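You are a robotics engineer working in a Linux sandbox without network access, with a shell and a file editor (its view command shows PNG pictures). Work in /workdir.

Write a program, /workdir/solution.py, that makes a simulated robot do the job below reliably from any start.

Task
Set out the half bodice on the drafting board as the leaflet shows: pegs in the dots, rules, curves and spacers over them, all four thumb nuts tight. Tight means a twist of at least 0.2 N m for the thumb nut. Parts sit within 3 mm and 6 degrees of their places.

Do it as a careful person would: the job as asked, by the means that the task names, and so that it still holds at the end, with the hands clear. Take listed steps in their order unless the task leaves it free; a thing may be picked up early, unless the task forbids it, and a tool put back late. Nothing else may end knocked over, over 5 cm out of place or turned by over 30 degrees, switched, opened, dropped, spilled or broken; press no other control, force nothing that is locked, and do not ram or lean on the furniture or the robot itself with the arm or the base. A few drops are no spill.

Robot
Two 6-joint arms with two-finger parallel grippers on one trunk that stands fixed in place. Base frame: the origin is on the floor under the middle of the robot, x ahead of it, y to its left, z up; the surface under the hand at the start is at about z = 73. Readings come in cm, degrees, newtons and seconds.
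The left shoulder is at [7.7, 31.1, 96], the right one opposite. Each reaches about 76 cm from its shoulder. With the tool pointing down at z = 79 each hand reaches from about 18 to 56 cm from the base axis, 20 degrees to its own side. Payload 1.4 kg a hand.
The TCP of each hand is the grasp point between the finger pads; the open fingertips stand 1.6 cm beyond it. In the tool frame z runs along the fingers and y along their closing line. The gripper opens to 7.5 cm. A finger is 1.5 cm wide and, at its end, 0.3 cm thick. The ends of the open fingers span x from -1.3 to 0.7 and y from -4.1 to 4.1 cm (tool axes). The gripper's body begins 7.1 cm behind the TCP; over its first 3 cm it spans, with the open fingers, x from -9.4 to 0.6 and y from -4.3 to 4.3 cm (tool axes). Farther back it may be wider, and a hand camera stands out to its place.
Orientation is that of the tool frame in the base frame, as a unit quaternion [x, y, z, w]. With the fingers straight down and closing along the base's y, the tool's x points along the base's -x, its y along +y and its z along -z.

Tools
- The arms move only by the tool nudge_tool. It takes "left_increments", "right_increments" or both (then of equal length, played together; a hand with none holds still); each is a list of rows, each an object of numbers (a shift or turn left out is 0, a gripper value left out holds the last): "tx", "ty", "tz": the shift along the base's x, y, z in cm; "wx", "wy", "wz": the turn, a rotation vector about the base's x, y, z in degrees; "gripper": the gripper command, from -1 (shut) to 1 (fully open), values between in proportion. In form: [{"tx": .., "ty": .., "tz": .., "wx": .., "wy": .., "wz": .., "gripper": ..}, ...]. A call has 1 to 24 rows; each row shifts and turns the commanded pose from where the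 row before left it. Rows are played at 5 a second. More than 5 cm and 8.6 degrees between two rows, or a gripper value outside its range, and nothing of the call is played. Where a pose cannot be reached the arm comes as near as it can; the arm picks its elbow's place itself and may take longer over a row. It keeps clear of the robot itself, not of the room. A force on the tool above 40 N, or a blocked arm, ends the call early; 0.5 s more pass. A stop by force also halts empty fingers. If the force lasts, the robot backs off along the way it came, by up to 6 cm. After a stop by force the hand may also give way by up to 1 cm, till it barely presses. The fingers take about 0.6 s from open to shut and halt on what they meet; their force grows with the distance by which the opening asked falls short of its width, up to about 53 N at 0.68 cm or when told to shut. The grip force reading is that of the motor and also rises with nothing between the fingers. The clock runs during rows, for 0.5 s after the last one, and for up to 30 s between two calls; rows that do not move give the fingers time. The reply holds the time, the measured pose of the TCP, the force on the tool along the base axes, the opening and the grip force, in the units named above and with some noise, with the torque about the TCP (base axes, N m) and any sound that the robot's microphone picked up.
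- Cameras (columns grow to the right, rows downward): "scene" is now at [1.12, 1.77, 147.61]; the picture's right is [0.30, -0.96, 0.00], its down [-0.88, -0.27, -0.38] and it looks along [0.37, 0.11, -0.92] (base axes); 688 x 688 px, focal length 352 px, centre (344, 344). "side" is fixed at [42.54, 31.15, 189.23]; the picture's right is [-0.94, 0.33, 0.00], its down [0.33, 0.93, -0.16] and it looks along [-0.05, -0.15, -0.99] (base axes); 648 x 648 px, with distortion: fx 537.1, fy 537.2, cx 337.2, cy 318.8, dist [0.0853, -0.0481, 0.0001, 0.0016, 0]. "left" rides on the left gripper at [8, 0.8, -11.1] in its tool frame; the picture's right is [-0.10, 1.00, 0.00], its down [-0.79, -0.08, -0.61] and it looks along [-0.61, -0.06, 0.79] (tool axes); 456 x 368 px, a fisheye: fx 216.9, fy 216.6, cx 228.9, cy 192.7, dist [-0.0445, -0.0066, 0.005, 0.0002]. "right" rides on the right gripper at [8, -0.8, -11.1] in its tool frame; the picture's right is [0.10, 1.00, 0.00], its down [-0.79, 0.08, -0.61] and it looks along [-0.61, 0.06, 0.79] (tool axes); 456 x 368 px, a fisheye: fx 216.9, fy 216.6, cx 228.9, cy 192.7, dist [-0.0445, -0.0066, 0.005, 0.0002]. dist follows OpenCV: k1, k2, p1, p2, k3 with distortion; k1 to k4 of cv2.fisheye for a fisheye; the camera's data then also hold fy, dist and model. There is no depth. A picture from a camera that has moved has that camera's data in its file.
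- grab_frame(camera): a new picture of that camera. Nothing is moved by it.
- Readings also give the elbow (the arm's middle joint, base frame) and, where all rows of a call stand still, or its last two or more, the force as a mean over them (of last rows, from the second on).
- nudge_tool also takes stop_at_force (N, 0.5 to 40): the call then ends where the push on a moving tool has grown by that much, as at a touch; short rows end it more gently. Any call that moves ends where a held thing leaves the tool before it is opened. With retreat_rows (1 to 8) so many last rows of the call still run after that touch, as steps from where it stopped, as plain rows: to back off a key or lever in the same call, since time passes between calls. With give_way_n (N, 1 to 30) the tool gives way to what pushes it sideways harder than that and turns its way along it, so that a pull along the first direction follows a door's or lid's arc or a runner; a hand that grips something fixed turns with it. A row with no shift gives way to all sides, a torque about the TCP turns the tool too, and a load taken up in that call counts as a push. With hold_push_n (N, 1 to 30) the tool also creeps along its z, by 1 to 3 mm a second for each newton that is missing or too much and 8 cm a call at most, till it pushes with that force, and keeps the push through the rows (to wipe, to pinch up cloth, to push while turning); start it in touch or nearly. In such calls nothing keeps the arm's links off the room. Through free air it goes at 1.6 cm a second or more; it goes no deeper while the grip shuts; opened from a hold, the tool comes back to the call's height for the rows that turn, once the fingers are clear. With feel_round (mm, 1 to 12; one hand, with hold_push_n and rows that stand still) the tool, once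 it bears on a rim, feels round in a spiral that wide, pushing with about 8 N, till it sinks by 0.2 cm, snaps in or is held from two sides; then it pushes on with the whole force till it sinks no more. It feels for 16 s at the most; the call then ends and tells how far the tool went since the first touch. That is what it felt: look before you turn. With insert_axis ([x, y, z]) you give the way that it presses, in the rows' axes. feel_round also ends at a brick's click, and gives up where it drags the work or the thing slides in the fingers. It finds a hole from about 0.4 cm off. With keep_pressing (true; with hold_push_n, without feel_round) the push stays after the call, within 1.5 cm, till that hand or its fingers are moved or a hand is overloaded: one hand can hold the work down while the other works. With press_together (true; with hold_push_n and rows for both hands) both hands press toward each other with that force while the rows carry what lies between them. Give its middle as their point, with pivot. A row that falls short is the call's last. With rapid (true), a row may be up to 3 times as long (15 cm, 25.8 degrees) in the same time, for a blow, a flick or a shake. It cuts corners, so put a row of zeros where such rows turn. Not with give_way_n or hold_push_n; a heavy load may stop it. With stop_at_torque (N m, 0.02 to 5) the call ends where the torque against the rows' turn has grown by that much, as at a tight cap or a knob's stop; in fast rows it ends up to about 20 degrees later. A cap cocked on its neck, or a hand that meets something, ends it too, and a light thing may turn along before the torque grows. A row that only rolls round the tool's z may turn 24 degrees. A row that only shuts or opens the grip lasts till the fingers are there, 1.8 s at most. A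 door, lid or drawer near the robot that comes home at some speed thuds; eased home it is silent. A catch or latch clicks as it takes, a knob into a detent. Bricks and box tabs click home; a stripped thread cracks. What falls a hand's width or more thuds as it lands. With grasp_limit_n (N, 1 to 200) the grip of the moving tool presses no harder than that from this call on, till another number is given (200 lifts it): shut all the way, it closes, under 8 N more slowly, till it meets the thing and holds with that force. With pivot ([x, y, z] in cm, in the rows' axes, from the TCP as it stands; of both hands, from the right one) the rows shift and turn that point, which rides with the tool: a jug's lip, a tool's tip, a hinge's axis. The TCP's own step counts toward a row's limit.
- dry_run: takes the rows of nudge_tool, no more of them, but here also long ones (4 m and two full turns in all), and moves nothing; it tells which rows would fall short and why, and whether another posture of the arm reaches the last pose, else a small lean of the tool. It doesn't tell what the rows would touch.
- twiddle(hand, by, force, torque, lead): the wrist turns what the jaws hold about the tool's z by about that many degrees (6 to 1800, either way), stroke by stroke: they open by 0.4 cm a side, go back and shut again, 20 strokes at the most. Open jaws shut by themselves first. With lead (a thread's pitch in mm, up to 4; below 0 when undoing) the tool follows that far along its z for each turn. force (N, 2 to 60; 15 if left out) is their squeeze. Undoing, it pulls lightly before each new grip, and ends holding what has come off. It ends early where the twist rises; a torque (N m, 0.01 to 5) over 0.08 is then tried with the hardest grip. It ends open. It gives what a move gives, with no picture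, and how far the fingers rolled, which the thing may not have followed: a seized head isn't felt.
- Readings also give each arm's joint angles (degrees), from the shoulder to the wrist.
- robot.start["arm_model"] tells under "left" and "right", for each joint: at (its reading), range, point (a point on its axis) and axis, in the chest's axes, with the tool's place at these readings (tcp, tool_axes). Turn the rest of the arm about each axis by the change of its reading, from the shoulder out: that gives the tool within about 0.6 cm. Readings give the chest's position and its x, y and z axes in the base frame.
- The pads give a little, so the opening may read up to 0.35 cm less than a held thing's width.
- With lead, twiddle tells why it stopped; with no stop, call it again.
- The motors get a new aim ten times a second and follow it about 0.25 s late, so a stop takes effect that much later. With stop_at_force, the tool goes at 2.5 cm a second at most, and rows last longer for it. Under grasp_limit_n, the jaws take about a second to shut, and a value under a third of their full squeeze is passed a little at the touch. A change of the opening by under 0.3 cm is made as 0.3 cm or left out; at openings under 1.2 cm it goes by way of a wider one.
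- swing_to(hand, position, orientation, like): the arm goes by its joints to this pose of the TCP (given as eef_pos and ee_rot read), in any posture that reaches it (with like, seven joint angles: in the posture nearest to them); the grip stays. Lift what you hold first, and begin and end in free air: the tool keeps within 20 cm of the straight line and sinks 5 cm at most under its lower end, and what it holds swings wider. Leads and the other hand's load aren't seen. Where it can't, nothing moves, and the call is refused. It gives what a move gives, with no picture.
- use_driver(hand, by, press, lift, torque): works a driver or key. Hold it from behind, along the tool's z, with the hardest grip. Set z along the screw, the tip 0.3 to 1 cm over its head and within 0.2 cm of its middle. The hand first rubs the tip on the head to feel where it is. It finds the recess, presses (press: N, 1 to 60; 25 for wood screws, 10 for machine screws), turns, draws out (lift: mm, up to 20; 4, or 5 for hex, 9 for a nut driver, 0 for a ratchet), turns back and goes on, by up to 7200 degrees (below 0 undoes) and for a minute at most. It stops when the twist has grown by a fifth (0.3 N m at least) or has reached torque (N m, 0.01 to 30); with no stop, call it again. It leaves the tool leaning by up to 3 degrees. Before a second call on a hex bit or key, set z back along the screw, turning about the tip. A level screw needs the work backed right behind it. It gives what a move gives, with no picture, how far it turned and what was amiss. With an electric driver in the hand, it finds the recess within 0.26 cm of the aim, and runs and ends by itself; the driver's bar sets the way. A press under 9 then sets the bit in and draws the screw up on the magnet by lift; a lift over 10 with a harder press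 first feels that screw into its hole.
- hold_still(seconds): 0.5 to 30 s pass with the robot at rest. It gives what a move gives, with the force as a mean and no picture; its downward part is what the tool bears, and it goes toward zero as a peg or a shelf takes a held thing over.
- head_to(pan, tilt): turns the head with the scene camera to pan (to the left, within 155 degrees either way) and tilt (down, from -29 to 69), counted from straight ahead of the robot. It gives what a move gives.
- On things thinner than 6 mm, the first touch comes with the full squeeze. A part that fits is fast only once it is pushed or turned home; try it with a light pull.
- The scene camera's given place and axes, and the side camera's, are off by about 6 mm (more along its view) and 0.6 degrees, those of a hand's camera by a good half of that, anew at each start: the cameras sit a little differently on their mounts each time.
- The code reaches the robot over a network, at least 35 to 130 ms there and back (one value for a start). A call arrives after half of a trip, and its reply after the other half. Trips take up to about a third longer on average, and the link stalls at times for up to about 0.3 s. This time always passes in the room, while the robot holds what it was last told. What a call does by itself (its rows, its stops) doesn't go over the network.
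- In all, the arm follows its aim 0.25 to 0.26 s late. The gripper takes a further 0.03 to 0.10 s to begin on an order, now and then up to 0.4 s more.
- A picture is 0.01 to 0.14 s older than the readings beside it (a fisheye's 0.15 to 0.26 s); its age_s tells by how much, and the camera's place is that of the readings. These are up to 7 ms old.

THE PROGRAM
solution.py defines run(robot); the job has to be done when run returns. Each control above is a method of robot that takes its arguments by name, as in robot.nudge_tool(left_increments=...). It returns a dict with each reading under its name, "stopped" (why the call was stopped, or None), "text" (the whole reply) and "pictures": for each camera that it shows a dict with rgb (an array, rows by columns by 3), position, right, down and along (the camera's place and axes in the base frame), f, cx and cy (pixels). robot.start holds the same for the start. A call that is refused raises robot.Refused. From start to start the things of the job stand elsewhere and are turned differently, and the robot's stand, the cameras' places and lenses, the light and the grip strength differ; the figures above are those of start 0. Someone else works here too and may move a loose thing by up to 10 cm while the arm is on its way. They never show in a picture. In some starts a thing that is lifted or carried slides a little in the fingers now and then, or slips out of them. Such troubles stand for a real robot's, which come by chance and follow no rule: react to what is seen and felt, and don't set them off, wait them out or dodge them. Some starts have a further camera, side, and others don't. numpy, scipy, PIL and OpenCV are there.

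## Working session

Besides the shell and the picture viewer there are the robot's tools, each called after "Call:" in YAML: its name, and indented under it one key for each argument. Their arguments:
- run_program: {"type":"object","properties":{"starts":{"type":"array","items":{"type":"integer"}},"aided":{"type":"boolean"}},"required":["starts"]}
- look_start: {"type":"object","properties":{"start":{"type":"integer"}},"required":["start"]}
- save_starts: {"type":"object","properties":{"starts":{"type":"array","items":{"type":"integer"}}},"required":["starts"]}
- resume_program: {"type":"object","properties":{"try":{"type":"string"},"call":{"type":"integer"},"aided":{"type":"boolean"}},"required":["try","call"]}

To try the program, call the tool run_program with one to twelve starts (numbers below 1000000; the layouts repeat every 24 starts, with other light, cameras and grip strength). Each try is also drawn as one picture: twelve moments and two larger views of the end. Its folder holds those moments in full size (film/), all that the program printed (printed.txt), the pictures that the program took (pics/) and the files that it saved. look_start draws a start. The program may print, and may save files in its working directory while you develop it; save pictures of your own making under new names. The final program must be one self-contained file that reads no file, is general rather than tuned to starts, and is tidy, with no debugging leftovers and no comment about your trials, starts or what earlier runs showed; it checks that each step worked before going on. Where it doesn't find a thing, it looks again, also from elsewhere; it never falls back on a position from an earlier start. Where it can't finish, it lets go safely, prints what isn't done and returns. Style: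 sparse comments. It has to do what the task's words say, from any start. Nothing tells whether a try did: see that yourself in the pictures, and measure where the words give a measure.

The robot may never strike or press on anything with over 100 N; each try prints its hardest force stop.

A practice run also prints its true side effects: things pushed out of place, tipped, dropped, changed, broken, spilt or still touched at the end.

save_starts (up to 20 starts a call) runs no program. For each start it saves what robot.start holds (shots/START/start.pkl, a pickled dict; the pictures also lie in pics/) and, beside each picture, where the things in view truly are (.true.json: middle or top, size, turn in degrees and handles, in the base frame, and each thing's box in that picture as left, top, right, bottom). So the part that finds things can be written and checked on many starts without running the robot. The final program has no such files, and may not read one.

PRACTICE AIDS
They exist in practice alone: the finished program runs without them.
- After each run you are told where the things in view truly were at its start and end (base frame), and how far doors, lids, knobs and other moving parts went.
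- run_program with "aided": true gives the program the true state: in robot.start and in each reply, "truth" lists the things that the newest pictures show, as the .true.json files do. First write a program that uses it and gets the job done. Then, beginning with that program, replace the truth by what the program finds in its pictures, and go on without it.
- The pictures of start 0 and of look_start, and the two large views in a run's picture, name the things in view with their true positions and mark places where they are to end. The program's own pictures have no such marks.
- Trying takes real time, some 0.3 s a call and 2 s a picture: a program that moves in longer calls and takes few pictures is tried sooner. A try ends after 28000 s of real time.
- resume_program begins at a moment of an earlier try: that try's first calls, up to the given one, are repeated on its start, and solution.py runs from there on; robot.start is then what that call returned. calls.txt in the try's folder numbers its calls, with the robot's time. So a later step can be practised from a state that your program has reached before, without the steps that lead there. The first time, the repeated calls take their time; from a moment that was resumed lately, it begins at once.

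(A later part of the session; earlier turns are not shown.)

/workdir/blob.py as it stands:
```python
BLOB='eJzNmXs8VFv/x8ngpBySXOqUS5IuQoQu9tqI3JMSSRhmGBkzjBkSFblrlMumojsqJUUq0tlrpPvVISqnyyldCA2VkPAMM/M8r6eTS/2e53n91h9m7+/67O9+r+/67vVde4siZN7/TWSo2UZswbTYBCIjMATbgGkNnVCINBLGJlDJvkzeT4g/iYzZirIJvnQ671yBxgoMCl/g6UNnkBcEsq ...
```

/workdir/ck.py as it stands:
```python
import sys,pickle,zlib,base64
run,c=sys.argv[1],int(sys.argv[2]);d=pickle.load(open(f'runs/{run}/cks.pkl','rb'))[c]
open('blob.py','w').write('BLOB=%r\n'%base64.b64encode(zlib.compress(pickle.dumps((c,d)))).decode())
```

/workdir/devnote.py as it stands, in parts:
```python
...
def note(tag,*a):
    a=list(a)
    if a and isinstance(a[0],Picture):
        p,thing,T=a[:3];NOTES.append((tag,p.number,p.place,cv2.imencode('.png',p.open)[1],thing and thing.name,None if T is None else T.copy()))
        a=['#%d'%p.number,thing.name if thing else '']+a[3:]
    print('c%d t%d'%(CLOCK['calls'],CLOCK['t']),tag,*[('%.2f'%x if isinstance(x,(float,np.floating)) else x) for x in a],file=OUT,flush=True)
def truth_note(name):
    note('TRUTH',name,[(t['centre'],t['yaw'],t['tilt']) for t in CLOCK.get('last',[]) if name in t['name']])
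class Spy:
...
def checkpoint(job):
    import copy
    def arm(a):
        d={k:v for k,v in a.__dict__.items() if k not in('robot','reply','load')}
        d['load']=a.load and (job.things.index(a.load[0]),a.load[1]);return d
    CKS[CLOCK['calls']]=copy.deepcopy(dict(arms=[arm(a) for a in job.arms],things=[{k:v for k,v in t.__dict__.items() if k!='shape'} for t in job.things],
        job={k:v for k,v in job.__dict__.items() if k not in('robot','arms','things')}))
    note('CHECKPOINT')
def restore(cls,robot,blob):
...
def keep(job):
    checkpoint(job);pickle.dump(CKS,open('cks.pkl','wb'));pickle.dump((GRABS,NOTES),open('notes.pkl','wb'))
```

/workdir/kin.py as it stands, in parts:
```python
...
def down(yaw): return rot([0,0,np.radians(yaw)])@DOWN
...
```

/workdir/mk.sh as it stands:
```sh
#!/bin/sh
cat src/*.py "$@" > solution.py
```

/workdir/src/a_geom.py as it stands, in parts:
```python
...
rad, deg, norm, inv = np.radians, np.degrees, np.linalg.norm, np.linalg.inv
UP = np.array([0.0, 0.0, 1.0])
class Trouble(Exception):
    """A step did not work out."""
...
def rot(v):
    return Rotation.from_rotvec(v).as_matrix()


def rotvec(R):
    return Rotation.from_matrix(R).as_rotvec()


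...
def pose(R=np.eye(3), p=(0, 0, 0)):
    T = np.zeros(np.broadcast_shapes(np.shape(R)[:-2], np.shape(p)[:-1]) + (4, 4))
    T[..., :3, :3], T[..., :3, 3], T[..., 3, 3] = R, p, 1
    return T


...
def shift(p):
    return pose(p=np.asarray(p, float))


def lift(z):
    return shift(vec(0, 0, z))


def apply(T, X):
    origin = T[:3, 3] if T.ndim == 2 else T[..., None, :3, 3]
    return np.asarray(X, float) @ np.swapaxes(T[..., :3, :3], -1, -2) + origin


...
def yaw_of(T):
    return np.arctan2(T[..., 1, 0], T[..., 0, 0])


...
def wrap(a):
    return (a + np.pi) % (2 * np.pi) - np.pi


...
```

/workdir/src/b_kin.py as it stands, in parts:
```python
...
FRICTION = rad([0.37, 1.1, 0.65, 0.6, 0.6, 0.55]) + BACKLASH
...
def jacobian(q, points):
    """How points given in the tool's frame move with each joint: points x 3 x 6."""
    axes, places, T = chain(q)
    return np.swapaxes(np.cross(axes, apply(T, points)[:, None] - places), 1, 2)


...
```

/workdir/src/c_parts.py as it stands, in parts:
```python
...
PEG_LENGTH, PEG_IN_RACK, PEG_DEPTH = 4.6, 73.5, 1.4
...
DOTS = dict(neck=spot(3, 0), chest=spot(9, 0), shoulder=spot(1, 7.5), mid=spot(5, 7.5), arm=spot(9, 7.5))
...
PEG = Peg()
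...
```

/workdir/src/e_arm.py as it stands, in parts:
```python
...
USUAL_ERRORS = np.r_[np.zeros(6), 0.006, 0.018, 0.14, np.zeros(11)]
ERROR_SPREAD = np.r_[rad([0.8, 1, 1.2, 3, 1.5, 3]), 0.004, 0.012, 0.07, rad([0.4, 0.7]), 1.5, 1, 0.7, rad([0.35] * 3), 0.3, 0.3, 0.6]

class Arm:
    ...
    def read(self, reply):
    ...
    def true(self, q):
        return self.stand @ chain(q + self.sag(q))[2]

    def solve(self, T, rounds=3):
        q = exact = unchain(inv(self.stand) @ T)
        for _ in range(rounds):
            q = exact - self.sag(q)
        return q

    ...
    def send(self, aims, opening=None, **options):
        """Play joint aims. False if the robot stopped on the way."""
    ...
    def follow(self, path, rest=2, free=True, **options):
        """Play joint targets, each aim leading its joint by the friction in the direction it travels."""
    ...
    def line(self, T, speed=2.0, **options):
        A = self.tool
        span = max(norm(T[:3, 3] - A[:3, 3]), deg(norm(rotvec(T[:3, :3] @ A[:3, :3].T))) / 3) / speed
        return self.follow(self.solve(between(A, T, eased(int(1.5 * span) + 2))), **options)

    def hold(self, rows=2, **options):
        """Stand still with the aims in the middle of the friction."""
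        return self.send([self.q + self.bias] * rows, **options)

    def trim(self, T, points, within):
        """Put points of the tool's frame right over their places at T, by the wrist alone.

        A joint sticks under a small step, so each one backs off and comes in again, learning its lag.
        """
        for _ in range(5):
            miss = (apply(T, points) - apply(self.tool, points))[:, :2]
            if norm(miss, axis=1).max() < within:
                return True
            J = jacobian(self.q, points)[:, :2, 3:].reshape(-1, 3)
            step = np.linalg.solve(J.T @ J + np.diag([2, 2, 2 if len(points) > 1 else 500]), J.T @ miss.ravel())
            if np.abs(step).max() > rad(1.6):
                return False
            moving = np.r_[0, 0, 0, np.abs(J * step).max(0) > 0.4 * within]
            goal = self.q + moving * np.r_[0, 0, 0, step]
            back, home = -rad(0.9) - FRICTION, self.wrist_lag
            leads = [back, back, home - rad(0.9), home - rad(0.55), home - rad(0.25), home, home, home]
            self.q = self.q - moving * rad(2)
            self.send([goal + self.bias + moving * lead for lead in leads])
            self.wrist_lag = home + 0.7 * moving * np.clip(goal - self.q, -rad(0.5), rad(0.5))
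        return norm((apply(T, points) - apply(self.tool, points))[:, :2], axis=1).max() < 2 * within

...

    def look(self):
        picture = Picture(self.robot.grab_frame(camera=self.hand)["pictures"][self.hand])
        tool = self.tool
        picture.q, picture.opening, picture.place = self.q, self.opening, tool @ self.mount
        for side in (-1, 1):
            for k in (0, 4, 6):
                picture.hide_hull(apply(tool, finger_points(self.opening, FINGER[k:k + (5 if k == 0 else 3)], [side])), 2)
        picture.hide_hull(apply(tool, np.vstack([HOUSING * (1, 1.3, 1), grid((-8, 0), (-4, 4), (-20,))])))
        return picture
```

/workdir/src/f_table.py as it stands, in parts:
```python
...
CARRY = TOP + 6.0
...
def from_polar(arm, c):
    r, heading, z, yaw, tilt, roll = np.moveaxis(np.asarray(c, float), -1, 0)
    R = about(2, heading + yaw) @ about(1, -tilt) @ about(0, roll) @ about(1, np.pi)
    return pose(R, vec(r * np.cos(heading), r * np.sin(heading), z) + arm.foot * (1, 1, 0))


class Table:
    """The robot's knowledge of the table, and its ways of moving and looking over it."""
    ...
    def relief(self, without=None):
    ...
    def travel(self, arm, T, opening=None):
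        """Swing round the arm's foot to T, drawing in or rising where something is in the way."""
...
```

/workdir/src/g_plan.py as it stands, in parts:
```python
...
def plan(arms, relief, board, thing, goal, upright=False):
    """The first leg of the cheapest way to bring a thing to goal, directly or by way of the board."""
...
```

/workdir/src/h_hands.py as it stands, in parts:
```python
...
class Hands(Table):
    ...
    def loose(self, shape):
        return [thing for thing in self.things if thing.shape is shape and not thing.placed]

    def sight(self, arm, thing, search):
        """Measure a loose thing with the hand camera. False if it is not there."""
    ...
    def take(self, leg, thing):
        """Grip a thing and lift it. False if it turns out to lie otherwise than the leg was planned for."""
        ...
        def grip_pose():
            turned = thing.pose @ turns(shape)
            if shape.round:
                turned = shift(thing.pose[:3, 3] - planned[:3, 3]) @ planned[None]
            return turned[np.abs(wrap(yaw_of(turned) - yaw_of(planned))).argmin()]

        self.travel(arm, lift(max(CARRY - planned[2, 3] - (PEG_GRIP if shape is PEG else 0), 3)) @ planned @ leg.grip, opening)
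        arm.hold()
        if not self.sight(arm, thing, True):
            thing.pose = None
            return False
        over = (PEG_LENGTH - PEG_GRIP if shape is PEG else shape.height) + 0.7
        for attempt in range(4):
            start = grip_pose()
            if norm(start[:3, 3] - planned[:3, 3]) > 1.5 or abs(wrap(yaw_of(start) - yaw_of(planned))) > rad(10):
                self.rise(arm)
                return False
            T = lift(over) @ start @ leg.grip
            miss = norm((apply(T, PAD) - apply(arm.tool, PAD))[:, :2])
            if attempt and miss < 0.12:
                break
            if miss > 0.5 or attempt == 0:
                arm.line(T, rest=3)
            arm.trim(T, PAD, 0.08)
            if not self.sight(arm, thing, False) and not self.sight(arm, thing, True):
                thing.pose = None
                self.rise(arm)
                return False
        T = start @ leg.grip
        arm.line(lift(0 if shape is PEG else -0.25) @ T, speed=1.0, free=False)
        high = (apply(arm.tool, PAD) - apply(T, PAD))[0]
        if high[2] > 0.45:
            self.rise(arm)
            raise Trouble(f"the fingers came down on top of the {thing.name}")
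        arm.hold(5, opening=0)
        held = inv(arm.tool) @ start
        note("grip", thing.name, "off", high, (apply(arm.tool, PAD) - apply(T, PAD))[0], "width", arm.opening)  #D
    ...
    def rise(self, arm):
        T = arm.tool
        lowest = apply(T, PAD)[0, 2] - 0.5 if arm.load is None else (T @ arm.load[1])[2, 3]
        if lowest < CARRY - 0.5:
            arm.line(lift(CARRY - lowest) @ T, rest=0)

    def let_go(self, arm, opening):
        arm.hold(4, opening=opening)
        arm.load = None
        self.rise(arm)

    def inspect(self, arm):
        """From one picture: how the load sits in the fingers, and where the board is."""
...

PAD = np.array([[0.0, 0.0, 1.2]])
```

```bash
cd /workdir && cat runs/014_start0/notes.txt | sed 's/(\[52.6.*34.2, 75.8\], 99.0, 0), //; s/(\[54.5.*//' | grep -v '^right_\|^chest\|^head'
```

```text
c124 t0 held #124 peg 0.91 21 [0.01 0.02 0.   0.08 0.03 0.06] moved [-0.22 -0.   -0.11] [-0.   0.2  0. ]
c124 t0 board #124  0.99 183 [0.   0.   0.   0.03 0.01 0.02] moved [ 0.25  0.06 -0.26]
c124 t0 start [0.77 2.11 6.04] [ 1.31 -0.2   0.  ] F [3.5, -1.3, 0.3] q [-23.94  31.85 105.38  22.75  -2.49   0.11] aim-q [ 0.15  0.19 -0.35  1.59  0.05 -0.07]
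c125 t288  sent [-0.65 -1.67  5.45] [0.56 0.08 0.  ] F [-0.9, 0.2, -0.7] q [-23.94  31.85 105.38  23.57  -2.49   0.11] aim-q [ 0.15  0.19 -0.32  1.07  0.05 -0.07]
c125 t288   lag [1.46 0.85 0.64]
c126 t290  sent [0.19 0.56 5.79] [ 1.   -0.09  0.  ] F [-0.8, -0.3, -0.6] q [-23.94  31.85 105.38  23.09  -2.49   0.11] aim-q [ 0.15  0.19 -0.32  1.32  0.05 -0.07]
c126 t290   lag [1.2  0.85 0.64]
c127 t292  sent [-0.28 -0.69  5.6 ] [0.76 0.   0.  ] F [-1.3, 0.6, 0.2] q [-23.94  31.85 105.38  23.36  -2.49   0.11] aim-q [ 0.15  0.19 -0.32  1.12  0.05 -0.07]
c127 t292   lag [1.29 0.85 0.64]
c128 t294  sent [-0.97 -2.52  5.33] [0.39 0.14 0.  ] F [-3.0, 0.7, -0.6] q [-23.94  31.85 105.38  23.75  -2.49   0.11] aim-q [ 0.15  0.19 -0.32  0.62  0.05 -0.07]
c128 t294   lag [1.18 0.85 0.64]
c129 t297  sent [0.78 2.13 6.07] [ 1.31 -0.2   0.  ] F [1.4, 0.4, -0.5] q [-23.94  31.85 105.37  22.75  -2.49   0.11] aim-q [ 0.15  0.19 -0.32  1.29  0.05 -0.07]
c129 t297   lag [0.83 0.85 0.64]
c129 t297 trim False
c130 t298 dip [ 0.85  2.44 -0.23] [ 1.09 -0.12  0.  ] F [-3.3, 1.3, 3.2] q [-23.94  32.85 105.36  22.    -2.49   0.11] aim-q [ 0.15  1.47 -0.32 -0.71  0.05 -0.07]
c131 t299 hold [ 0.85  2.45 -0.23] [ 1.09 -0.12  0.  ] F [-2.2, 0.3, -0.9] q [-23.94  32.85 105.36  22.    -2.49   0.11] aim-q [ 0.15  0.19 -0.32 -0.01  0.05 -0.07]
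c132 t317 feel time_s: 317.9
left_eef_pos: [44.08, 13.68, 79.69]
left_ee_rot: [0.2, 0.957, -0.018, 0.211]
left_ft_force: [1.9, -1.0, 10.9]
left_mean force: [-2.4, 1.18, 10.59]
left_moment: [0.03, 0.22, 0.06]
left_gripper_width: 0.66
left_grasp_force: 52.8
left_joint angles: [24.5, 30.8, 0.0, 110.3, 14.6, 93.2, 0.1]
left_elbow: [20.11, 23.61, 118.69]
left joints allow a turn about the tool's z of: [120.0, -120.0]
the left tool went since the first touch: [0.02, -0.06, -0.03]
c132 t317 felt [ 3.63  8.65 -1.72] [ 5.38 -1.17  0.04] F [1.9, -1.0, 10.9] q [-24.3   30.91 110.23  14.63  -3.12  -0.01] aim-q [ 0.51  2.13 -5.19  7.36  0.68  0.05]
c133 t317 TRUTH peg [([44.3, 13.9, 77.5], 81.0, 2), 
```

```bash
cd /workdir && cat > exp11.py <<'E'
def run(robot):
    robot=Spy(robot);j=Table(robot);rng=np.random.default_rng(1)
    for arm in j.arms:
        T=from_polar(arm,(40,-arm.side*0.3,86,0,0,0));j.travel(arm,T);arm.hold();q0=arm.q.copy()
        for name,back,prof in (('step3',3,[1,1,1,1]),('step2',2,[1,1,1]),('ramp',3,[.5,1,1,1,1])):
            for sign in (1,-1):
                res=[]
                for k in range(6):
                    m=np.r_[1,0,0,1,1,1]*sign
                    goal=q0+np.abs(m)*rad(rng.uniform(-.4,.4,6))
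                    b=goal-m*(FRICTION+rad(back)*np.r_[.5,1,1,1,1,1]);h=goal+m*FRICTION
                    arm.q=arm.q-m*rad(3)
                    arm.send([b,b]+[b+t*(h-b) for t in prof]);res.append(deg(arm.q-goal)*sign)
                res=np.array(res);note(arm.hand,name,sign,'mean',res.mean(0),'sd',res.std(0))
E
./mk.sh devnote.py exp11.py
```

```text
(no output)
```

Call:
run_program:
  starts: [0,5]

```text
start 0: the program ran to its end; ended at 162 s after 81 calls; force stops 0; side effects: none; picture: runs/015_start0/film.png
truly, at the start (base frame, cm): drafting board middle [31.7, 17.3, 75.9], turned -93.0 degrees; brass peg middle [52.7, 38.1, 75.8], turned 99.0 degrees; brass peg middle [53.3, 34.2, 75.8], turned 99.0 degrees; brass peg middle [53.9, 30.2, 75.8], turned 99.0 degrees; brass peg middle [54.5, 26.3, 75.8], turned 99.0 degrees; brass peg middle [55.1, 22.3, 75.8], turned 99.0 degrees; blue centre line rule middle [34.4, 45.2, 73.4], turned -3.0 degrees; red armhole line rule middle [27.7, 58.7, 73.4], turned -7.0 degrees; green side seam rule middle [27.6, -11.7, 73.4], turned -6.0 degrees; yellow chest line rule middle [29.1, 51.3, 73.4], turned 178.0 degrees; orange waist line rule middle [42.0, 66.0, 73.4], turned 8.0 degrees; purple neckline curve middle [21.8, -23.1, 73.4], turned -95.0 degrees; teal shoulder rule middle [45.5, -26.1, 73.4], turned -92.0 degrees; pink armhole curve middle [34.3, -23.6, 73.4], turned -97.0 degrees; black spacer middle [56.1, 1.0, 73.4], turned 151.0 degrees; black spacer middle [58.7, -17.0, 73.4], turned 103.0 degrees
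truly, at the end (base frame, cm): drafting board middle [31.7, 17.3, 75.9], turned -93.0 degrees; brass peg middle [52.7, 38.1, 75.8], turned 99.0 degrees; brass peg middle [53.3, 34.2, 75.8], turned 99.0 degrees; brass peg middle [53.9, 30.2, 75.8], turned 99.0 degrees; brass peg middle [54.5, 26.3, 75.8], turned 99.0 degrees; brass peg middle [55.1, 22.3, 75.8], turned 99.0 degrees; blue centre line rule middle [34.4, 45.2, 73.4], turned -3.0 degrees; red armhole line rule middle [27.7, 58.7, 73.4], turned -7.0 degrees; green side seam rule middle [27.6, -11.7, 73.4], turned -6.0 degrees; yellow chest line rule middle [29.1, 51.3, 73.4], turned 178.0 degrees; orange waist line rule middle [42.0, 66.0, 73.4], turned 8.0 degrees; purple neckline curve middle [21.8, -23.1, 73.4], turned -95.0 degrees; teal shoulder rule middle [45.5, -26.1, 73.4], turned -92.0 degrees; pink armhole curve middle [34.3, -23.6, 73.4], turned -97.0 degrees; black spacer middle [56.1, 1.0, 73.4], turned 151.0 degrees; black spacer middle [58.7, -17.0, 73.4], turned 103.0 degrees

start 5: the program ran to its end; ended at 160 s after 81 calls; force stops 0; side effects: none; picture: runs/015_start5/film.png
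truly, at the start (base frame, cm): drafting board middle [33.5, 17.0, 75.9], turned -90.0 degrees; brass peg middle [56.0, 33.8, 75.8], turned 91.0 degrees; brass peg middle [56.0, 29.8, 75.8], turned 91.0 degrees; brass peg middle [56.1, 25.8, 75.8], turned 91.0 degrees; brass peg middle [56.1, 21.8, 75.8], turned 91.0 degrees; brass peg middle [56.2, 17.8, 75.8], turned 91.0 degrees; blue centre line rule middle [39.7, 46.0, 73.4], turned 0.0 degrees; red armhole line rule middle [33.0, 56.9, 73.4], turned 1.0 degrees; green side seam rule middle [29.8, -11.9, 73.4], turned -6.0 degrees; yellow chest line rule middle [41.5, 51.7, 73.4], turned -179.0 degrees; orange waist line rule middle [32.5, 67.1, 73.4], turned 151.0 degrees; purple neckline curve middle [22.3, -21.9, 73.4], turned -84.0 degrees; teal shoulder rule middle [47.2, -16.9, 73.4], turned 69.0 degrees; pink armhole curve middle [37.9, -27.2, 73.4], turned -87.0 degrees; black spacer middle [53.6, 1.5, 73.4], turned 74.0 degrees; black spacer middle [53.2, 6.8, 73.4], turned 4.0 degrees
truly, at the end (base frame, cm): drafting board middle [33.5, 17.0, 75.9], turned -90.0 degrees; brass peg middle [56.0, 33.8, 75.8], turned 91.0 degrees; brass peg middle [56.0, 29.8, 75.8], turned 91.0 degrees; brass peg middle [56.1, 25.8, 75.8], turned 91.0 degrees; brass peg middle [56.1, 21.8, 75.8], turned 91.0 degrees; brass peg middle [56.2, 17.8, 75.8], turned 91.0 degrees; blue centre line rule middle [39.7, 46.0, 73.4], turned 0.0 degrees; red armhole line rule middle [33.0, 56.9, 73.4], turned 1.0 degrees; green side seam rule middle [29.8, -11.9, 73.4], turned -6.0 degrees; yellow chest line rule middle [41.5, 51.7, 73.4], turned -179.0 degrees; orange waist line rule middle [32.5, 67.1, 73.4], turned 151.0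 degrees; purple neckline curve middle [22.3, -21.9, 73.4], turned -84.0 degrees; teal shoulder rule middle [47.2, -16.9, 73.4], turned 69.0 degrees; pink armhole curve middle [37.9, -27.2, 73.4], turned -87.0 degrees; black spacer middle [53.6, 1.5, 73.4], turned 74.0 degrees; black spacer middle [53.2, 6.8, 73.4], turned 4.0 degrees
```

```bash
cd /workdir && cat runs/015_start*/notes.txt
```

```text
c10 t25 left step3 1 mean [ 0.05  0.    0.06 -0.18 -0.01  0.12] sd [0.05 0.   0.01 0.2  0.04 0.14]
c16 t36 left step3 -1 mean [-0.08  0.   -0.06  0.05 -0.12 -0.1 ] sd [0.11 0.   0.02 0.18 0.16 0.17]
c22 t46 left step2 1 mean [-0.03  0.    0.07 -0.21 -0.1   0.15] sd [0.13 0.   0.01 0.29 0.08 0.07]
c28 t55 left step2 -1 mean [-0.02  0.   -0.08 -0.08 -0.12 -0.12] sd [0.05 0.   0.01 0.17 0.1  0.11]
c34 t67 left ramp 1 mean [ 0.02  0.    0.06 -0.2  -0.05  0.07] sd [0.07 0.   0.01 0.25 0.14 0.06]
c40 t79 left ramp -1 mean [ 0.1   0.   -0.04 -0.06 -0.   -0.07] sd [0.07 0.   0.   0.2  0.11 0.09]
c51 t108 right step3 1 mean [-0.01  0.    0.01 -0.16  0.01 -0.23] sd [0.08 0.   0.01 0.36 0.08 0.11]
c57 t119 right step3 -1 mean [ 0.06  0.   -0.01 -0.2   0.08  0.04] sd [0.11 0.   0.   0.23 0.11 0.12]
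c63 t128 right step2 1 mean [-0.12  0.    0.01 -0.02 -0.05 -0.25] sd [0.08 0.   0.01 0.11 0.04 0.06]
c69 t138 right step2 -1 mean [ 0.03  0.    0.01 -0.08 -0.01 -0.02] sd [0.09 0.   0.01 0.27 0.07 0.08]
c75 t150 right ramp 1 mean [-0.02 -0.    0.15 -0.23  0.04 -0.23] sd [0.09 0.   0.1  0.17 0.13 0.16]
c81 t162 right ramp -1 mean [ 0.14  0.01 -0.18 -0.05  0.1   0.16] sd [0.08 0.   0.04 0.24 0.09 0.09]
c10 t25 left step3 1 mean [ 0.17  0.   -0.   -0.13 -0.04 -0.07] sd [0.08 0.   0.   0.14 0.08 0.13]
c16 t35 left step3 -1 mean [ 0.1   0.    0.05 -0.02 -0.14 -0.02] sd [0.09 0.   0.02 0.33 0.08 0.14]
c22 t45 left step2 1 mean [-0.01  0.   -0.05 -0.24 -0.07 -0.23] sd [0.1  0.   0.01 0.22 0.12 0.13]
c28 t54 left step2 -1 mean [ 0.07  0.    0.03 -0.06 -0.1  -0.09] sd [0.11 0.   0.   0.24 0.15 0.17]
c34 t66 left ramp 1 mean [ 0.2   0.   -0.03 -0.1   0.1  -0.06] sd [0.05 0.   0.   0.23 0.06 0.04]
c40 t78 left ramp -1 mean [ 0.02  0.   -0.01  0.26 -0.3  -0.02] sd [0.08 0.   0.04 0.26 0.09 0.08]
c51 t106 right step3 1 mean [ 0.23  0.    0.17 -0.43 -0.05 -0.18] sd [0.09 0.   0.13 0.08 0.09 0.16]
c57 t117 right step3 -1 mean [ 0.17  0.   -0.37  0.52 -0.1  -0.06] sd [0.1  0.   0.01 0.13 0.12 0.15]
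c63 t126 right step2 1 mean [ 0.16  0.    0.42 -0.37 -0.04 -0.18] sd [0.1  0.   0.05 0.09 0.04 0.08]
c69 t136 right step2 -1 mean [ 0.21  0.02 -0.76  0.63 -0.12 -0.02] sd [0.08 0.   0.01 0.19 0.08 0.13]
c75 t147 right ramp 1 mean [ 0.19 -0.05  0.77 -0.26  0.01 -0.18] sd [0.08 0.01 0.   0.22 0.13 0.12]
c81 t159 right ramp -1 mean [ 0.2   0.06 -0.73  0.4  -0.13 -0.07] sd [0.11 0.01 0.01 0.23 0.11 0.1 ]
```

```bash
cd /workdir && cat > exp11.py <<'E'
def run(robot):
    robot=Spy(robot);j=Table(robot);rng=np.random.default_rng(1);arm=j.arms[0]
    T=from_polar(arm,(40,-arm.side*0.3,86,0,0,0));j.travel(arm,T);arm.hold();q0=arm.q.copy()
    for m in (np.r_[0,0,0,1,0,0],np.r_[0,0,0,0,1,0],np.r_[1,0,0,0,0,0],np.r_[0,0,1,0,0,0]):
        res=[];jj=m.argmax()
        for k in range(36):
            goal=q0+m*rad(0.1*(k//2));b=goal-m*(FRICTION+rad(2.5));h=goal+m*FRICTION
            arm.q=arm.q-m*rad(3);arm.send([b,b,h,h,h]);res.append(deg(arm.q-q0)[jj])
        note('joint',jj);note('',np.array(res[::2]));note('',np.array(res[1::2]))
E
./mk.sh devnote.py exp11.py
```

```text
(no output)
```

Call:
run_program:
  starts: [0]

```text
start 0: the program ran to its end; ended at 245 s after 148 calls; force stops 0; side effects: none; picture: runs/016_start0/film.png
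truly, at the start (base frame, cm): drafting board middle [31.7, 17.3, 75.9], turned -93.0 degrees; brass peg middle [52.7, 38.1, 75.8], turned 99.0 degrees; brass peg middle [53.3, 34.2, 75.8], turned 99.0 degrees; brass peg middle [53.9, 30.2, 75.8], turned 99.0 degrees; brass peg middle [54.5, 26.3, 75.8], turned 99.0 degrees; brass peg middle [55.1, 22.3, 75.8], turned 99.0 degrees; blue centre line rule middle [34.4, 45.2, 73.4], turned -3.0 degrees; red armhole line rule middle [27.7, 58.7, 73.4], turned -7.0 degrees; green side seam rule middle [27.6, -11.7, 73.4], turned -6.0 degrees; yellow chest line rule middle [29.1, 51.3, 73.4], turned 178.0 degrees; orange waist line rule middle [42.0, 66.0, 73.4], turned 8.0 degrees; purple neckline curve middle [21.8, -23.1, 73.4], turned -95.0 degrees; teal shoulder rule middle [45.5, -26.1, 73.4], turned -92.0 degrees; pink armhole curve middle [34.3, -23.6, 73.4], turned -97.0 degrees; black spacer middle [56.1, 1.0, 73.4], turned 151.0 degrees; black spacer middle [58.7, -17.0, 73.4], turned 103.0 degrees
truly, at the end (base frame, cm): drafting board middle [31.7, 17.3, 75.9], turned -93.0 degrees; brass peg middle [52.7, 38.1, 75.8], turned 99.0 degrees; brass peg middle [53.3, 34.2, 75.8], turned 99.0 degrees; brass peg middle [54.5, 26.3, 75.8], turned 99.0 degrees; brass peg middle [55.1, 22.3, 75.8], turned 99.0 degrees; blue centre line rule middle [34.4, 45.2, 73.4], turned -3.0 degrees; red armhole line rule middle [27.7, 58.7, 73.4], turned -7.0 degrees; green side seam rule middle [27.6, -11.7, 73.4], turned -6.0 degrees; yellow chest line rule middle [29.1, 51.3, 73.4], turned 178.0 degrees; orange waist line rule middle [42.0, 66.0, 73.4], turned 8.0 degrees; purple neckline curve middle [21.8, -23.1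, 73.4], turned -95.0 degrees; teal shoulder rule middle [45.5, -26.1, 73.4], turned -92.0 degrees; pink armhole curve middle [34.3, -23.6, 73.4], turned -97.0 degrees; black spacer middle [56.1, 1.0, 73.4], turned 151.0 degrees; black spacer middle [58.7, -17.0, 73.4], turned 103.0 degrees; black spacer middle [50.7, -16.2, 73.4], turned -20.0 degrees
```

```bash
cd /workdir && cat runs/016_start*/notes.txt
```

```text
c40 t72 joint 3
c40 t72  [-0.16  0.04  0.35  0.08  0.42  0.59  0.76  0.65  0.83  0.84  0.96  1.25  1.04  1.03  1.61  1.87  1.47  1.57]
c40 t72  [ 0.13 -0.44  0.14 -0.22  0.4   0.02  0.54  0.85  0.73  0.95  1.4   0.78  1.34  1.04  1.23  1.75  1.45  1.76]
c76 t129 joint 4
c76 t129  [-0.23 -0.22  0.18  0.08  0.1   0.4   0.4   0.39  0.68  0.79  0.67  1.    1.08  0.99  1.41  1.58  1.5   1.6 ]
c76 t129  [-0.21 -0.1   0.19  0.29  0.4   0.21  0.39  0.38  0.78  0.79  0.99  1.09  1.09  1.27  1.4   1.41  1.5   1.6 ]
c112 t187 joint 0
c112 t187  [0.46 0.54 0.34 0.73 0.77 0.69 1.18 1.03 1.06 1.29 1.54 1.57 1.75 1.65 1.81 2.04 2.01 2.22]
c112 t187  [0.34 0.52 0.38 0.75 0.83 0.74 0.92 1.27 1.04 1.43 1.41 1.63 1.67 1.74 1.82 2.07 2.07 2.27]
c148 t244 joint 2
c148 t244  [ 0.22  0.17  0.49  0.61 -0.02  0.49 -0.02  0.5   1.1   1.17  0.71  1.44  1.3   1.16  2.02  2.04  2.13  2.52]
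c148 t244  [-0.03  0.68  0.18  0.23  0.27  0.57  0.2   0.78  1.62  0.93  0.94  1.25  1.46  1.89  1.77  2.72  2.11  2.06]
```

```bash
cd /workdir && python3 - <<'E'
s=open('src/e_arm.py').read()
a=s.index("    def trim(self");b=s.index("    def look(self")
s=s[:a]+'''    def arc_misses(self, q, points, targets):
        """By how much points of the tool's frame would pass their targets if the shoulder alone lowered them."""
        for _ in range(2):
            way = jacobian(q, points)[:, :, 1]
            off = apply(self.true(q), points) - targets
            turn = -off[:, 2:] / way[:, 2:]
            q = q + DOWN * turn.mean()
        return (off + way * turn)[:, :2]

    def wrist_step(self, points, targets):
        """The wrist's turns that mend those misses, how far each moves the points, and how far all together do."""
        miss = self.arc_misses(self.q, points, targets).ravel()
        J = np.stack([self.arc_misses(self.q + 1e-3 * e, points, targets).ravel() - miss for e in np.eye(6)[3:]], 1) * 1e3
        step = -np.linalg.solve(J.T @ J + np.diag([1, 1, 1 if len(points) > 1 else 1e4]), J.T @ miss)
        return step, norm((J * step).reshape(-1, 2, 3), axis=1).max(0), norm((J @ step).reshape(-1, 2), axis=1).max()

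    def trim(self, points, targets, within):
        """Mend the misses by the wrist. A joint sticks under a small step, so it backs off and lands anew till it is right."""
        for _ in range(12):
            step, effects, miss = self.wrist_step(points, targets)
            if miss < within or np.abs(step).max() > rad(2):
                break
            moving = np.r_[0, 0, 0, effects >= min(0.65 * within, effects.max())]
            goal = self.q + moving * np.r_[0, 0, 0, step]
            back, home = goal + self.bias - moving * (FRICTION + rad(2.2)), goal + self.bias + moving * self.wrist_lag
            self.q = self.q - moving * rad(3)
            self.send([back, back, home, home, home])
            self.wrist_lag += 0.3 * moving * np.clip(goal - self.q, -rad(0.5), rad(0.5))

    def dip(self, point, z, force=4.0):
        """Lower a point of the tool's frame to height z by the shoulder alone, pressing lightly. Gives its height."""
        lever = -jacobian(self.q, [point])[0, 2, 1]
        spare = force * lever / SHOULDER_STIFFNESS
        height = apply(self.tool, point)[2]
        for _ in range(6):
            turn = max(min((height - z) / lever, spare + 0.4 / lever), spare)
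            self.follow(self.q + np.outer((0.4, 0.7, 1), DOWN * turn), rest=1, free=False)
            before, height = height, apply(self.tool, point)[2]
            if height < z + 0.15 or height > before - 0.07:
                break
        return height

'''+s[b:]
s=s.replace("ERROR_SPREAD =","DOWN, SHOULDER_STIFFNESS = np.eye(6)[1], 8000\nERROR_SPREAD =")
open('src/e_arm.py','w').write(s)

s=open('src/h_hands.py').read()
a=s.index("        for attempt in range(4):\n            start = grip_pose()");b=s.index("        T = start @ leg.grip")
s=s[:a]+'''        for attempt in range(4):
            start = grip_pose()
            if norm(start[:3, 3] - planned[:3, 3]) > 1.5 or abs(wrap(yaw_of(start) - yaw_of(planned))) > rad(10):
                self.rise(arm)
                return False
            T = lift(over) @ start @ leg.grip
            if attempt and norm((apply(T, PAD) - apply(arm.tool, PAD))[:, :2]) < 0.25:
                break
            if attempt:
                arm.line(lift(2) @ T, rest=0)
            arm.line(T, rest=3)
            if not self.sight(arm, thing, False) and not self.sight(arm, thing, True):
                thing.pose = None
                self.rise(arm)
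                return False
'''+s[b:]
s=s.replace('''

PAD = np''','''
    def seat(self, leg, thing, mouths):
        """Bring the held thing's holes onto the pins, or a peg's tip into its hole, and push it down."""
        arm, shape = leg.arm, thing.shape
        end = inv(self.board) @ leg.end
        mouths = mouths[norm((apply(end, shape.holes)[:, None] - mouths)[..., :2], axis=2).argmin(1)]
        span = mouths[-1] - mouths[0]
        slope = np.cross(span, UP) * span[2] / (span @ span + 1e-9)
        entry = pose(rot(slope) @ end[:3, :3])
        entry[:3, 3] = (mouths - apply(entry, shape.holes))[[0, -1]].mean(0)
        gap = 0.5 + 0.022 * norm(span)
        self.travel(arm, lift(CARRY - leg.end[2, 3]) @ leg.end @ inv(arm.load[1]))
        arm.hold()
        board = self.inspect(arm)
        for peck in range(8):
            for attempt in range(6):
                points, targets = apply(arm.load[1], shape.holes), apply(board, mouths) - 0.05 * UP
                step, _, miss = arm.wrist_step(points, targets)
                over = (apply(arm.tool, points) - targets)[:, 2].min()
                note("aim", "step", deg(step), "miss", miss * 10, "over", over)  #D
                if not 0.6 * gap < over < gap + 0.7 or np.abs(step).max() > rad(1.5):
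                    q = arm.solve(board @ entry @ inv(arm.load[1]))
                    hover = arm.true(q + DOWN * gap / jacobian(q, points)[:, 2, 1].mean())
                    if over < gap + 1.5:
                        arm.line(lift(2) @ hover, rest=0)
                    arm.line(hover, rest=3)
                elif miss < 0.06:
                    break
                else:
                    arm.trim(points, targets, 0.04)
                board = self.inspect(arm)
            z = targets[:, 2].mean()
            depth = z - arm.dip(points.mean(0), z - 0.55)
            note("dip", depth, arm.arc_misses(arm.q, points, targets).ravel() * 10, arm.reply[arm.hand + "_ft_force"])  #D
            if depth > 0.25 and self.push_down(arm, board @ end):
                return board @ end
            arm.line(lift(z + gap + 2 - apply(arm.tool, points)[:, 2].mean()) @ arm.tool, rest=2)
            board = self.inspect(arm)
        raise Trouble(f"the {thing.name} does not go on")

    def push_down(self, arm, goal):
        """Lower the load to goal in short steps. False if it sticks on the way."""
        held = arm.load[1]
        left = (arm.tool @ held)[2, 3] - goal[2, 3]
        for _ in range(8):
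            arm.line(lift(max(left - 1.1, -0.6)) @ goal @ inv(held), speed=0.6, rest=1, free=False)
            before, left = left, (arm.tool @ held)[2, 3] - goal[2, 3]
            note("down", left, (inv(goal) @ arm.tool @ held)[:2, 3] * 10, deg(rotvec((inv(goal) @ arm.tool @ held)[:3, :3])), arm.reply[arm.hand + "_ft_force"])  #D
            if left > before - 0.15:
                break
        return left < 0.3


PAD = np''')
open('src/h_hands.py','w').write(s)
s=open('devnote.py').read()
s=s.replace("if k not in('robot','reply','load')","if k not in('robot','reply','load','send')")
open('devnote.py','w').write(s)
E
cat > exp12.py <<'E'
def run(robot):
    robot=Spy(robot);j=restore(Hands,robot,BLOB)
    try:
        j.things=[t for t in j.things if t.name!='spacer']
        for name,peg in zip(DOTS,j.loose(PEG)):
            goal=j.board@shift(DOTS[name]-PEG_DEPTH*UP)
            for k in range(3):
                leg=plan(j.arms,j.relief(peg),j.board,peg,goal);note('PLAN',name,leg.arm.hand,leg.cost,deg(leg.arm.solve(leg.start@leg.grip)),deg(leg.arm.solve(leg.end@leg.grip)))
                if j.take(leg,peg):break
            peg.pose=j.seat(leg,peg,DOTS[name][None]);peg.placed=True
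            j.let_go(leg.arm,2.0);checkpoint(j)
        leg.arm.hold();leg.arm.look();truth_note('peg')
    except Exception: note('EXC',traceback.format_exc())
    keep(j)
E
python3 ck.py 011_start0 91; ./mk.sh devnote.py blob.py exp12.py
```

```text
(no output)
```

Call:
resume_program:
  try: "011_start0"
  call: 91
  aided: true

```text
start 0: the program ran to its end; ended at 401 s after 111 calls; force stops 0; side effects: none; picture: runs/017_start0/film.png
truly, at the start (base frame, cm): drafting board middle [31.7, 17.3, 75.9], turned -93.0 degrees; brass peg middle [52.7, 38.1, 75.8], turned 99.0 degrees; brass peg middle [53.3, 34.2, 75.8], turned 99.0 degrees; brass peg middle [53.9, 30.2, 75.8], turned 99.0 degrees; brass peg middle [54.5, 26.3, 75.8], turned 99.0 degrees; brass peg middle [55.1, 22.3, 75.8], turned 99.0 degrees; blue centre line rule middle [34.4, 45.2, 73.4], turned -3.0 degrees; red armhole line rule middle [27.7, 58.7, 73.4], turned -7.0 degrees; green side seam rule middle [27.6, -11.7, 73.4], turned -6.0 degrees; yellow chest line rule middle [29.1, 51.3, 73.4], turned 178.0 degrees; orange waist line rule middle [42.0, 66.0, 73.4], turned 8.0 degrees; purple neckline curve middle [21.8, -23.1, 73.4], turned -95.0 degrees; teal shoulder rule middle [45.5, -26.1, 73.4], turned -92.0 degrees; pink armhole curve middle [34.3, -23.6, 73.4], turned -97.0 degrees; black spacer middle [56.1, 1.0, 73.4], turned 151.0 degrees; black spacer middle [58.7, -17.0, 73.4], turned 103.0 degrees
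truly, at the end (base frame, cm): drafting board middle [31.7, 17.3, 75.9], turned -93.0 degrees; brass peg middle [52.6, 38.1, 75.8], turned 99.0 degrees; brass peg middle [53.2, 34.2, 75.8], turned 99.0 degrees; brass peg middle [53.8, 30.2, 75.8], turned 99.0 degrees; brass peg middle [43.6, 14.2, 76.0], turned 156.0 degrees; brass peg middle [25.5, 35.3, 76.0], turned -167.0 degrees; blue centre line rule middle [34.4, 45.2, 73.4], turned -3.0 degrees; red armhole line rule middle [27.7, 58.7, 73.4], turned -7.0 degrees; green side seam rule middle [27.6, -11.7, 73.4], turned -6.0 degrees; yellow chest line rule middle [29.1, 51.3, 73.4], turned 178.0 degrees; orange waist line rule middle [42.0, 66.0, 73.4], turned 8.0 degrees; purple neckline curve middle [21.8, -23.1, 73.4], turned -95.0 degrees; teal shoulder rule middle [45.5, -26.1, 73.4], turned -92.0 degrees; pink armhole curve middle [34.3, -23.6, 73.4], turned -97.0 degrees; black spacer middle [56.1, 1.0, 73.4], turned 151.0 degrees; black spacer middle [58.7, -17.0, 73.4], turned 103.0 degrees
```

```bash
cd /workdir; cat runs/017_start0/notes.txt | grep -v ' held \| board ' | cut -c1-220
```

```text
c91 t0 PLAN neck left 1.32 [-11.6   61.19  57.15  58.66   7.43  70.01] [ -2.13  37.52 101.25  31.96  -1.84   2.5 ]
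c98 t247 sight #98 peg 0.47 18 [0.   0.   0.   0.02 0.04 0.03]
c100 t250 sight #100 peg 0.50 19 [0.   0.   0.   0.02 0.05 0.03]
c103 t253 sight #103 peg 0.53 20 [0.   0.   0.   0.02 0.04 0.03]
c105 t257 grip peg off [0.08 0.07 0.23] [0.09 0.07 0.24] width 0.66
c110 t266 aim step [-4.6  -0.19  0.  ] miss 24.65 over 5.79
c112 t268 aim step [-0.21  0.16 -0.  ] miss 1.22 over 0.83
c114 t270 aim step [-0.08  0.11 -0.  ] miss 0.59 over 0.82
c116 t273 dip 0.81 [3.85 0.32] [-5.5, 0.8, 2.9]
c117 t274 down -0.07 [0.85 0.49] [0.17 0.07 0.46] [-1.4, 1.4, 6.7]
c118 t276 down -0.09 [0.81 0.48] [0.17 0.06 0.46] [1.0, 1.2, 7.0]
c120 t279 CHECKPOINT
c120 t279 PLAN chest left 1.33 [-10.57  62.53  55.94  62.2   -1.93  71.35] [-23.76  51.45  76.57  52.69  -1.7    0.9 ]
c123 t284 sight #123 peg 0.63 24 [0.   0.   0.   0.02 0.04 0.03]
c125 t286 sight #125 peg 0.66 25 [0.   0.   0.   0.02 0.04 0.03]
c127 t290 grip peg off [ 0.04 -0.17  0.17] [ 0.04 -0.17  0.17] width 0.66
c132 t299 aim step [-4.33 -0.08  0.  ] miss 23.80 over 5.55
c134 t301 aim step [-0.09 -0.26  0.  ] miss 1.06 over 0.87
c143 t314 aim step [ 0.22  0.02 -0.  ] miss 1.16 over 0.77
c146 t317 aim step [-0.16  0.01 -0.  ] miss 0.82 over 0.78
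c148 t319 aim step [ 0.09 -0.    0.  ] miss 0.48 over 0.77
c150 t322 dip 0.65 [ 2.65 -1.14] [-4.9, 2.5, 2.1]
c151 t324 down -0.04 [ 0.91 -0.67] [ 0.15 -0.19 -0.07] [-1.1, -0.2, 4.7]
c152 t325 down -0.05 [ 0.95 -1.44] [-0.16 -0.19 -0.02] [0.6, -1.0, 6.8]
c154 t328 CHECKPOINT
c154 t328 PLAN shoulder left 1.30 [  4.26  59.36  62.23  59.14  -2.19 -73.82] [ 14.15  15.25 139.24  26.77  -2.37  -1.19]
c158 t337 sight #158 peg 0.45 17 [0.   0.   0.   0.02 0.04 0.03]
c158 t337 sight #158 peg 0.35 11 [0.   0.   0.   0.03 0.05 0.03]
c158 t337 sight #158 peg 0.76 29 [0.   0.   0.   0.03 0.03 0.03]
c158 t337 PLAN shoulder left 0.64 [-2.09 46.21 87.48 47.19 -2.08 -0.18] [ 14.15  15.25 139.24  26.77  -2.37  -1.19]
c161 t342 sight #161 peg 0.71 27 [0.   0.   0.   0.04 0.02 0.03]
c163 t344 sight #163 peg 0.68 26 [0.   0.   0.   0.04 0.02 0.03]
c165 t348 grip peg off [ 0.06 -0.1   0.14] [ 0.06 -0.1   0.14] width 0.66
c170 t357 aim step [-7.95 -0.44  0.  ] miss 66.57 over 6.29
c172 t359 aim step [-0.74  0.06 -0.  ] miss 4.21 over 0.38
c177 t366 aim step [ 0.27  0.08 -0.  ] miss 1.54 over 0.33
c181 t371 aim step [-0.1   0.15 -0.  ] miss 0.79 over 0.34
c186 t377 aim step [-0.04 -0.02  0.  ] miss 0.24 over 0.35
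c188 t380 dip 0.58 [4.23 1.32] [-1.7, -0.4, 2.7]
c189 t382 down -0.28 [-0.2   0.99] [ 0.1  -0.41 -0.06] [-5.3, -2.1, 3.7]
c190 t383 down -0.30 [0.39 0.58] [0.13 0.16 0.08] [-5.7, 1.6, 7.6]
c192 t386 CHECKPOINT
c192 t386 PLAN mid left 1.18 [  8.6   61.25  58.51  60.96  -2.27 -59.49] [-15.03  14.39 140.41  26.43  -1.85  -0.36]
c195 t392 sight #195 peg 0.47 18 [0.   0.   0.   0.11 0.23 0.03]
c197 t394 sight #197 peg 0.39 15 [0.   0.   0.   0.02 0.04 0.03]
c198 t394 sight #198 peg 0.39 15 [0.   0.   0.   0.02 0.04 0.03]
c198 t394 sight #198 peg 0.84 32 [0.   0.   0.   0.02 0.02 0.03]
c199 t396 PLAN mid left 1.33 [  4.39  60.25  60.48  59.99  -2.2  -73.7 ] [-15.03  14.39 140.41  26.43  -1.85  -0.36]
c202 t401 sight #202 peg 0.34 13 [0.   0.   0.   0.02 0.04 0.03]
c202 t401 sight #202 peg 0.00 0 [0.   0.   0.   0.4  0.4  0.03]
c202 t401 EXC Traceback (most recent call last):
  File "solution.py", line 1324, in run
    leg=plan(j.arms,j.relief(peg),j.board,peg,goal);note('PLAN',name,leg.arm.hand,leg.cost,deg(leg.arm.solve(leg.start@leg.grip)),deg(leg.arm.solve(leg.end@leg.grip)))
  File "solution.py", line 1016, in plan
    picks = {arm: grip_costs(arm, relief, shape, thing.pose, G, gape(shape)) for arm in arms}
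                  ~~~~~~~~~~^^^^^^^^^^^^^^^^^^^^^^^^^^^^^^^^^^^^^^^^^^^^^^^^
  File "solution.py", line 991, in grip_costs
    turned = places[..., None, :, :] @ turns(shape)
             ~~~~~~^^^^^^^^^^^^^^^^^
TypeError: 'NoneType' object is not subscriptable

c202 t401 CHECKPOINT
```

```bash
cd /workdir && python3 vn.py 017_start0 98 123 158 195 197 202 -k 2 -c 60 0 400 220 -n 3
```

```text
(no output)
```

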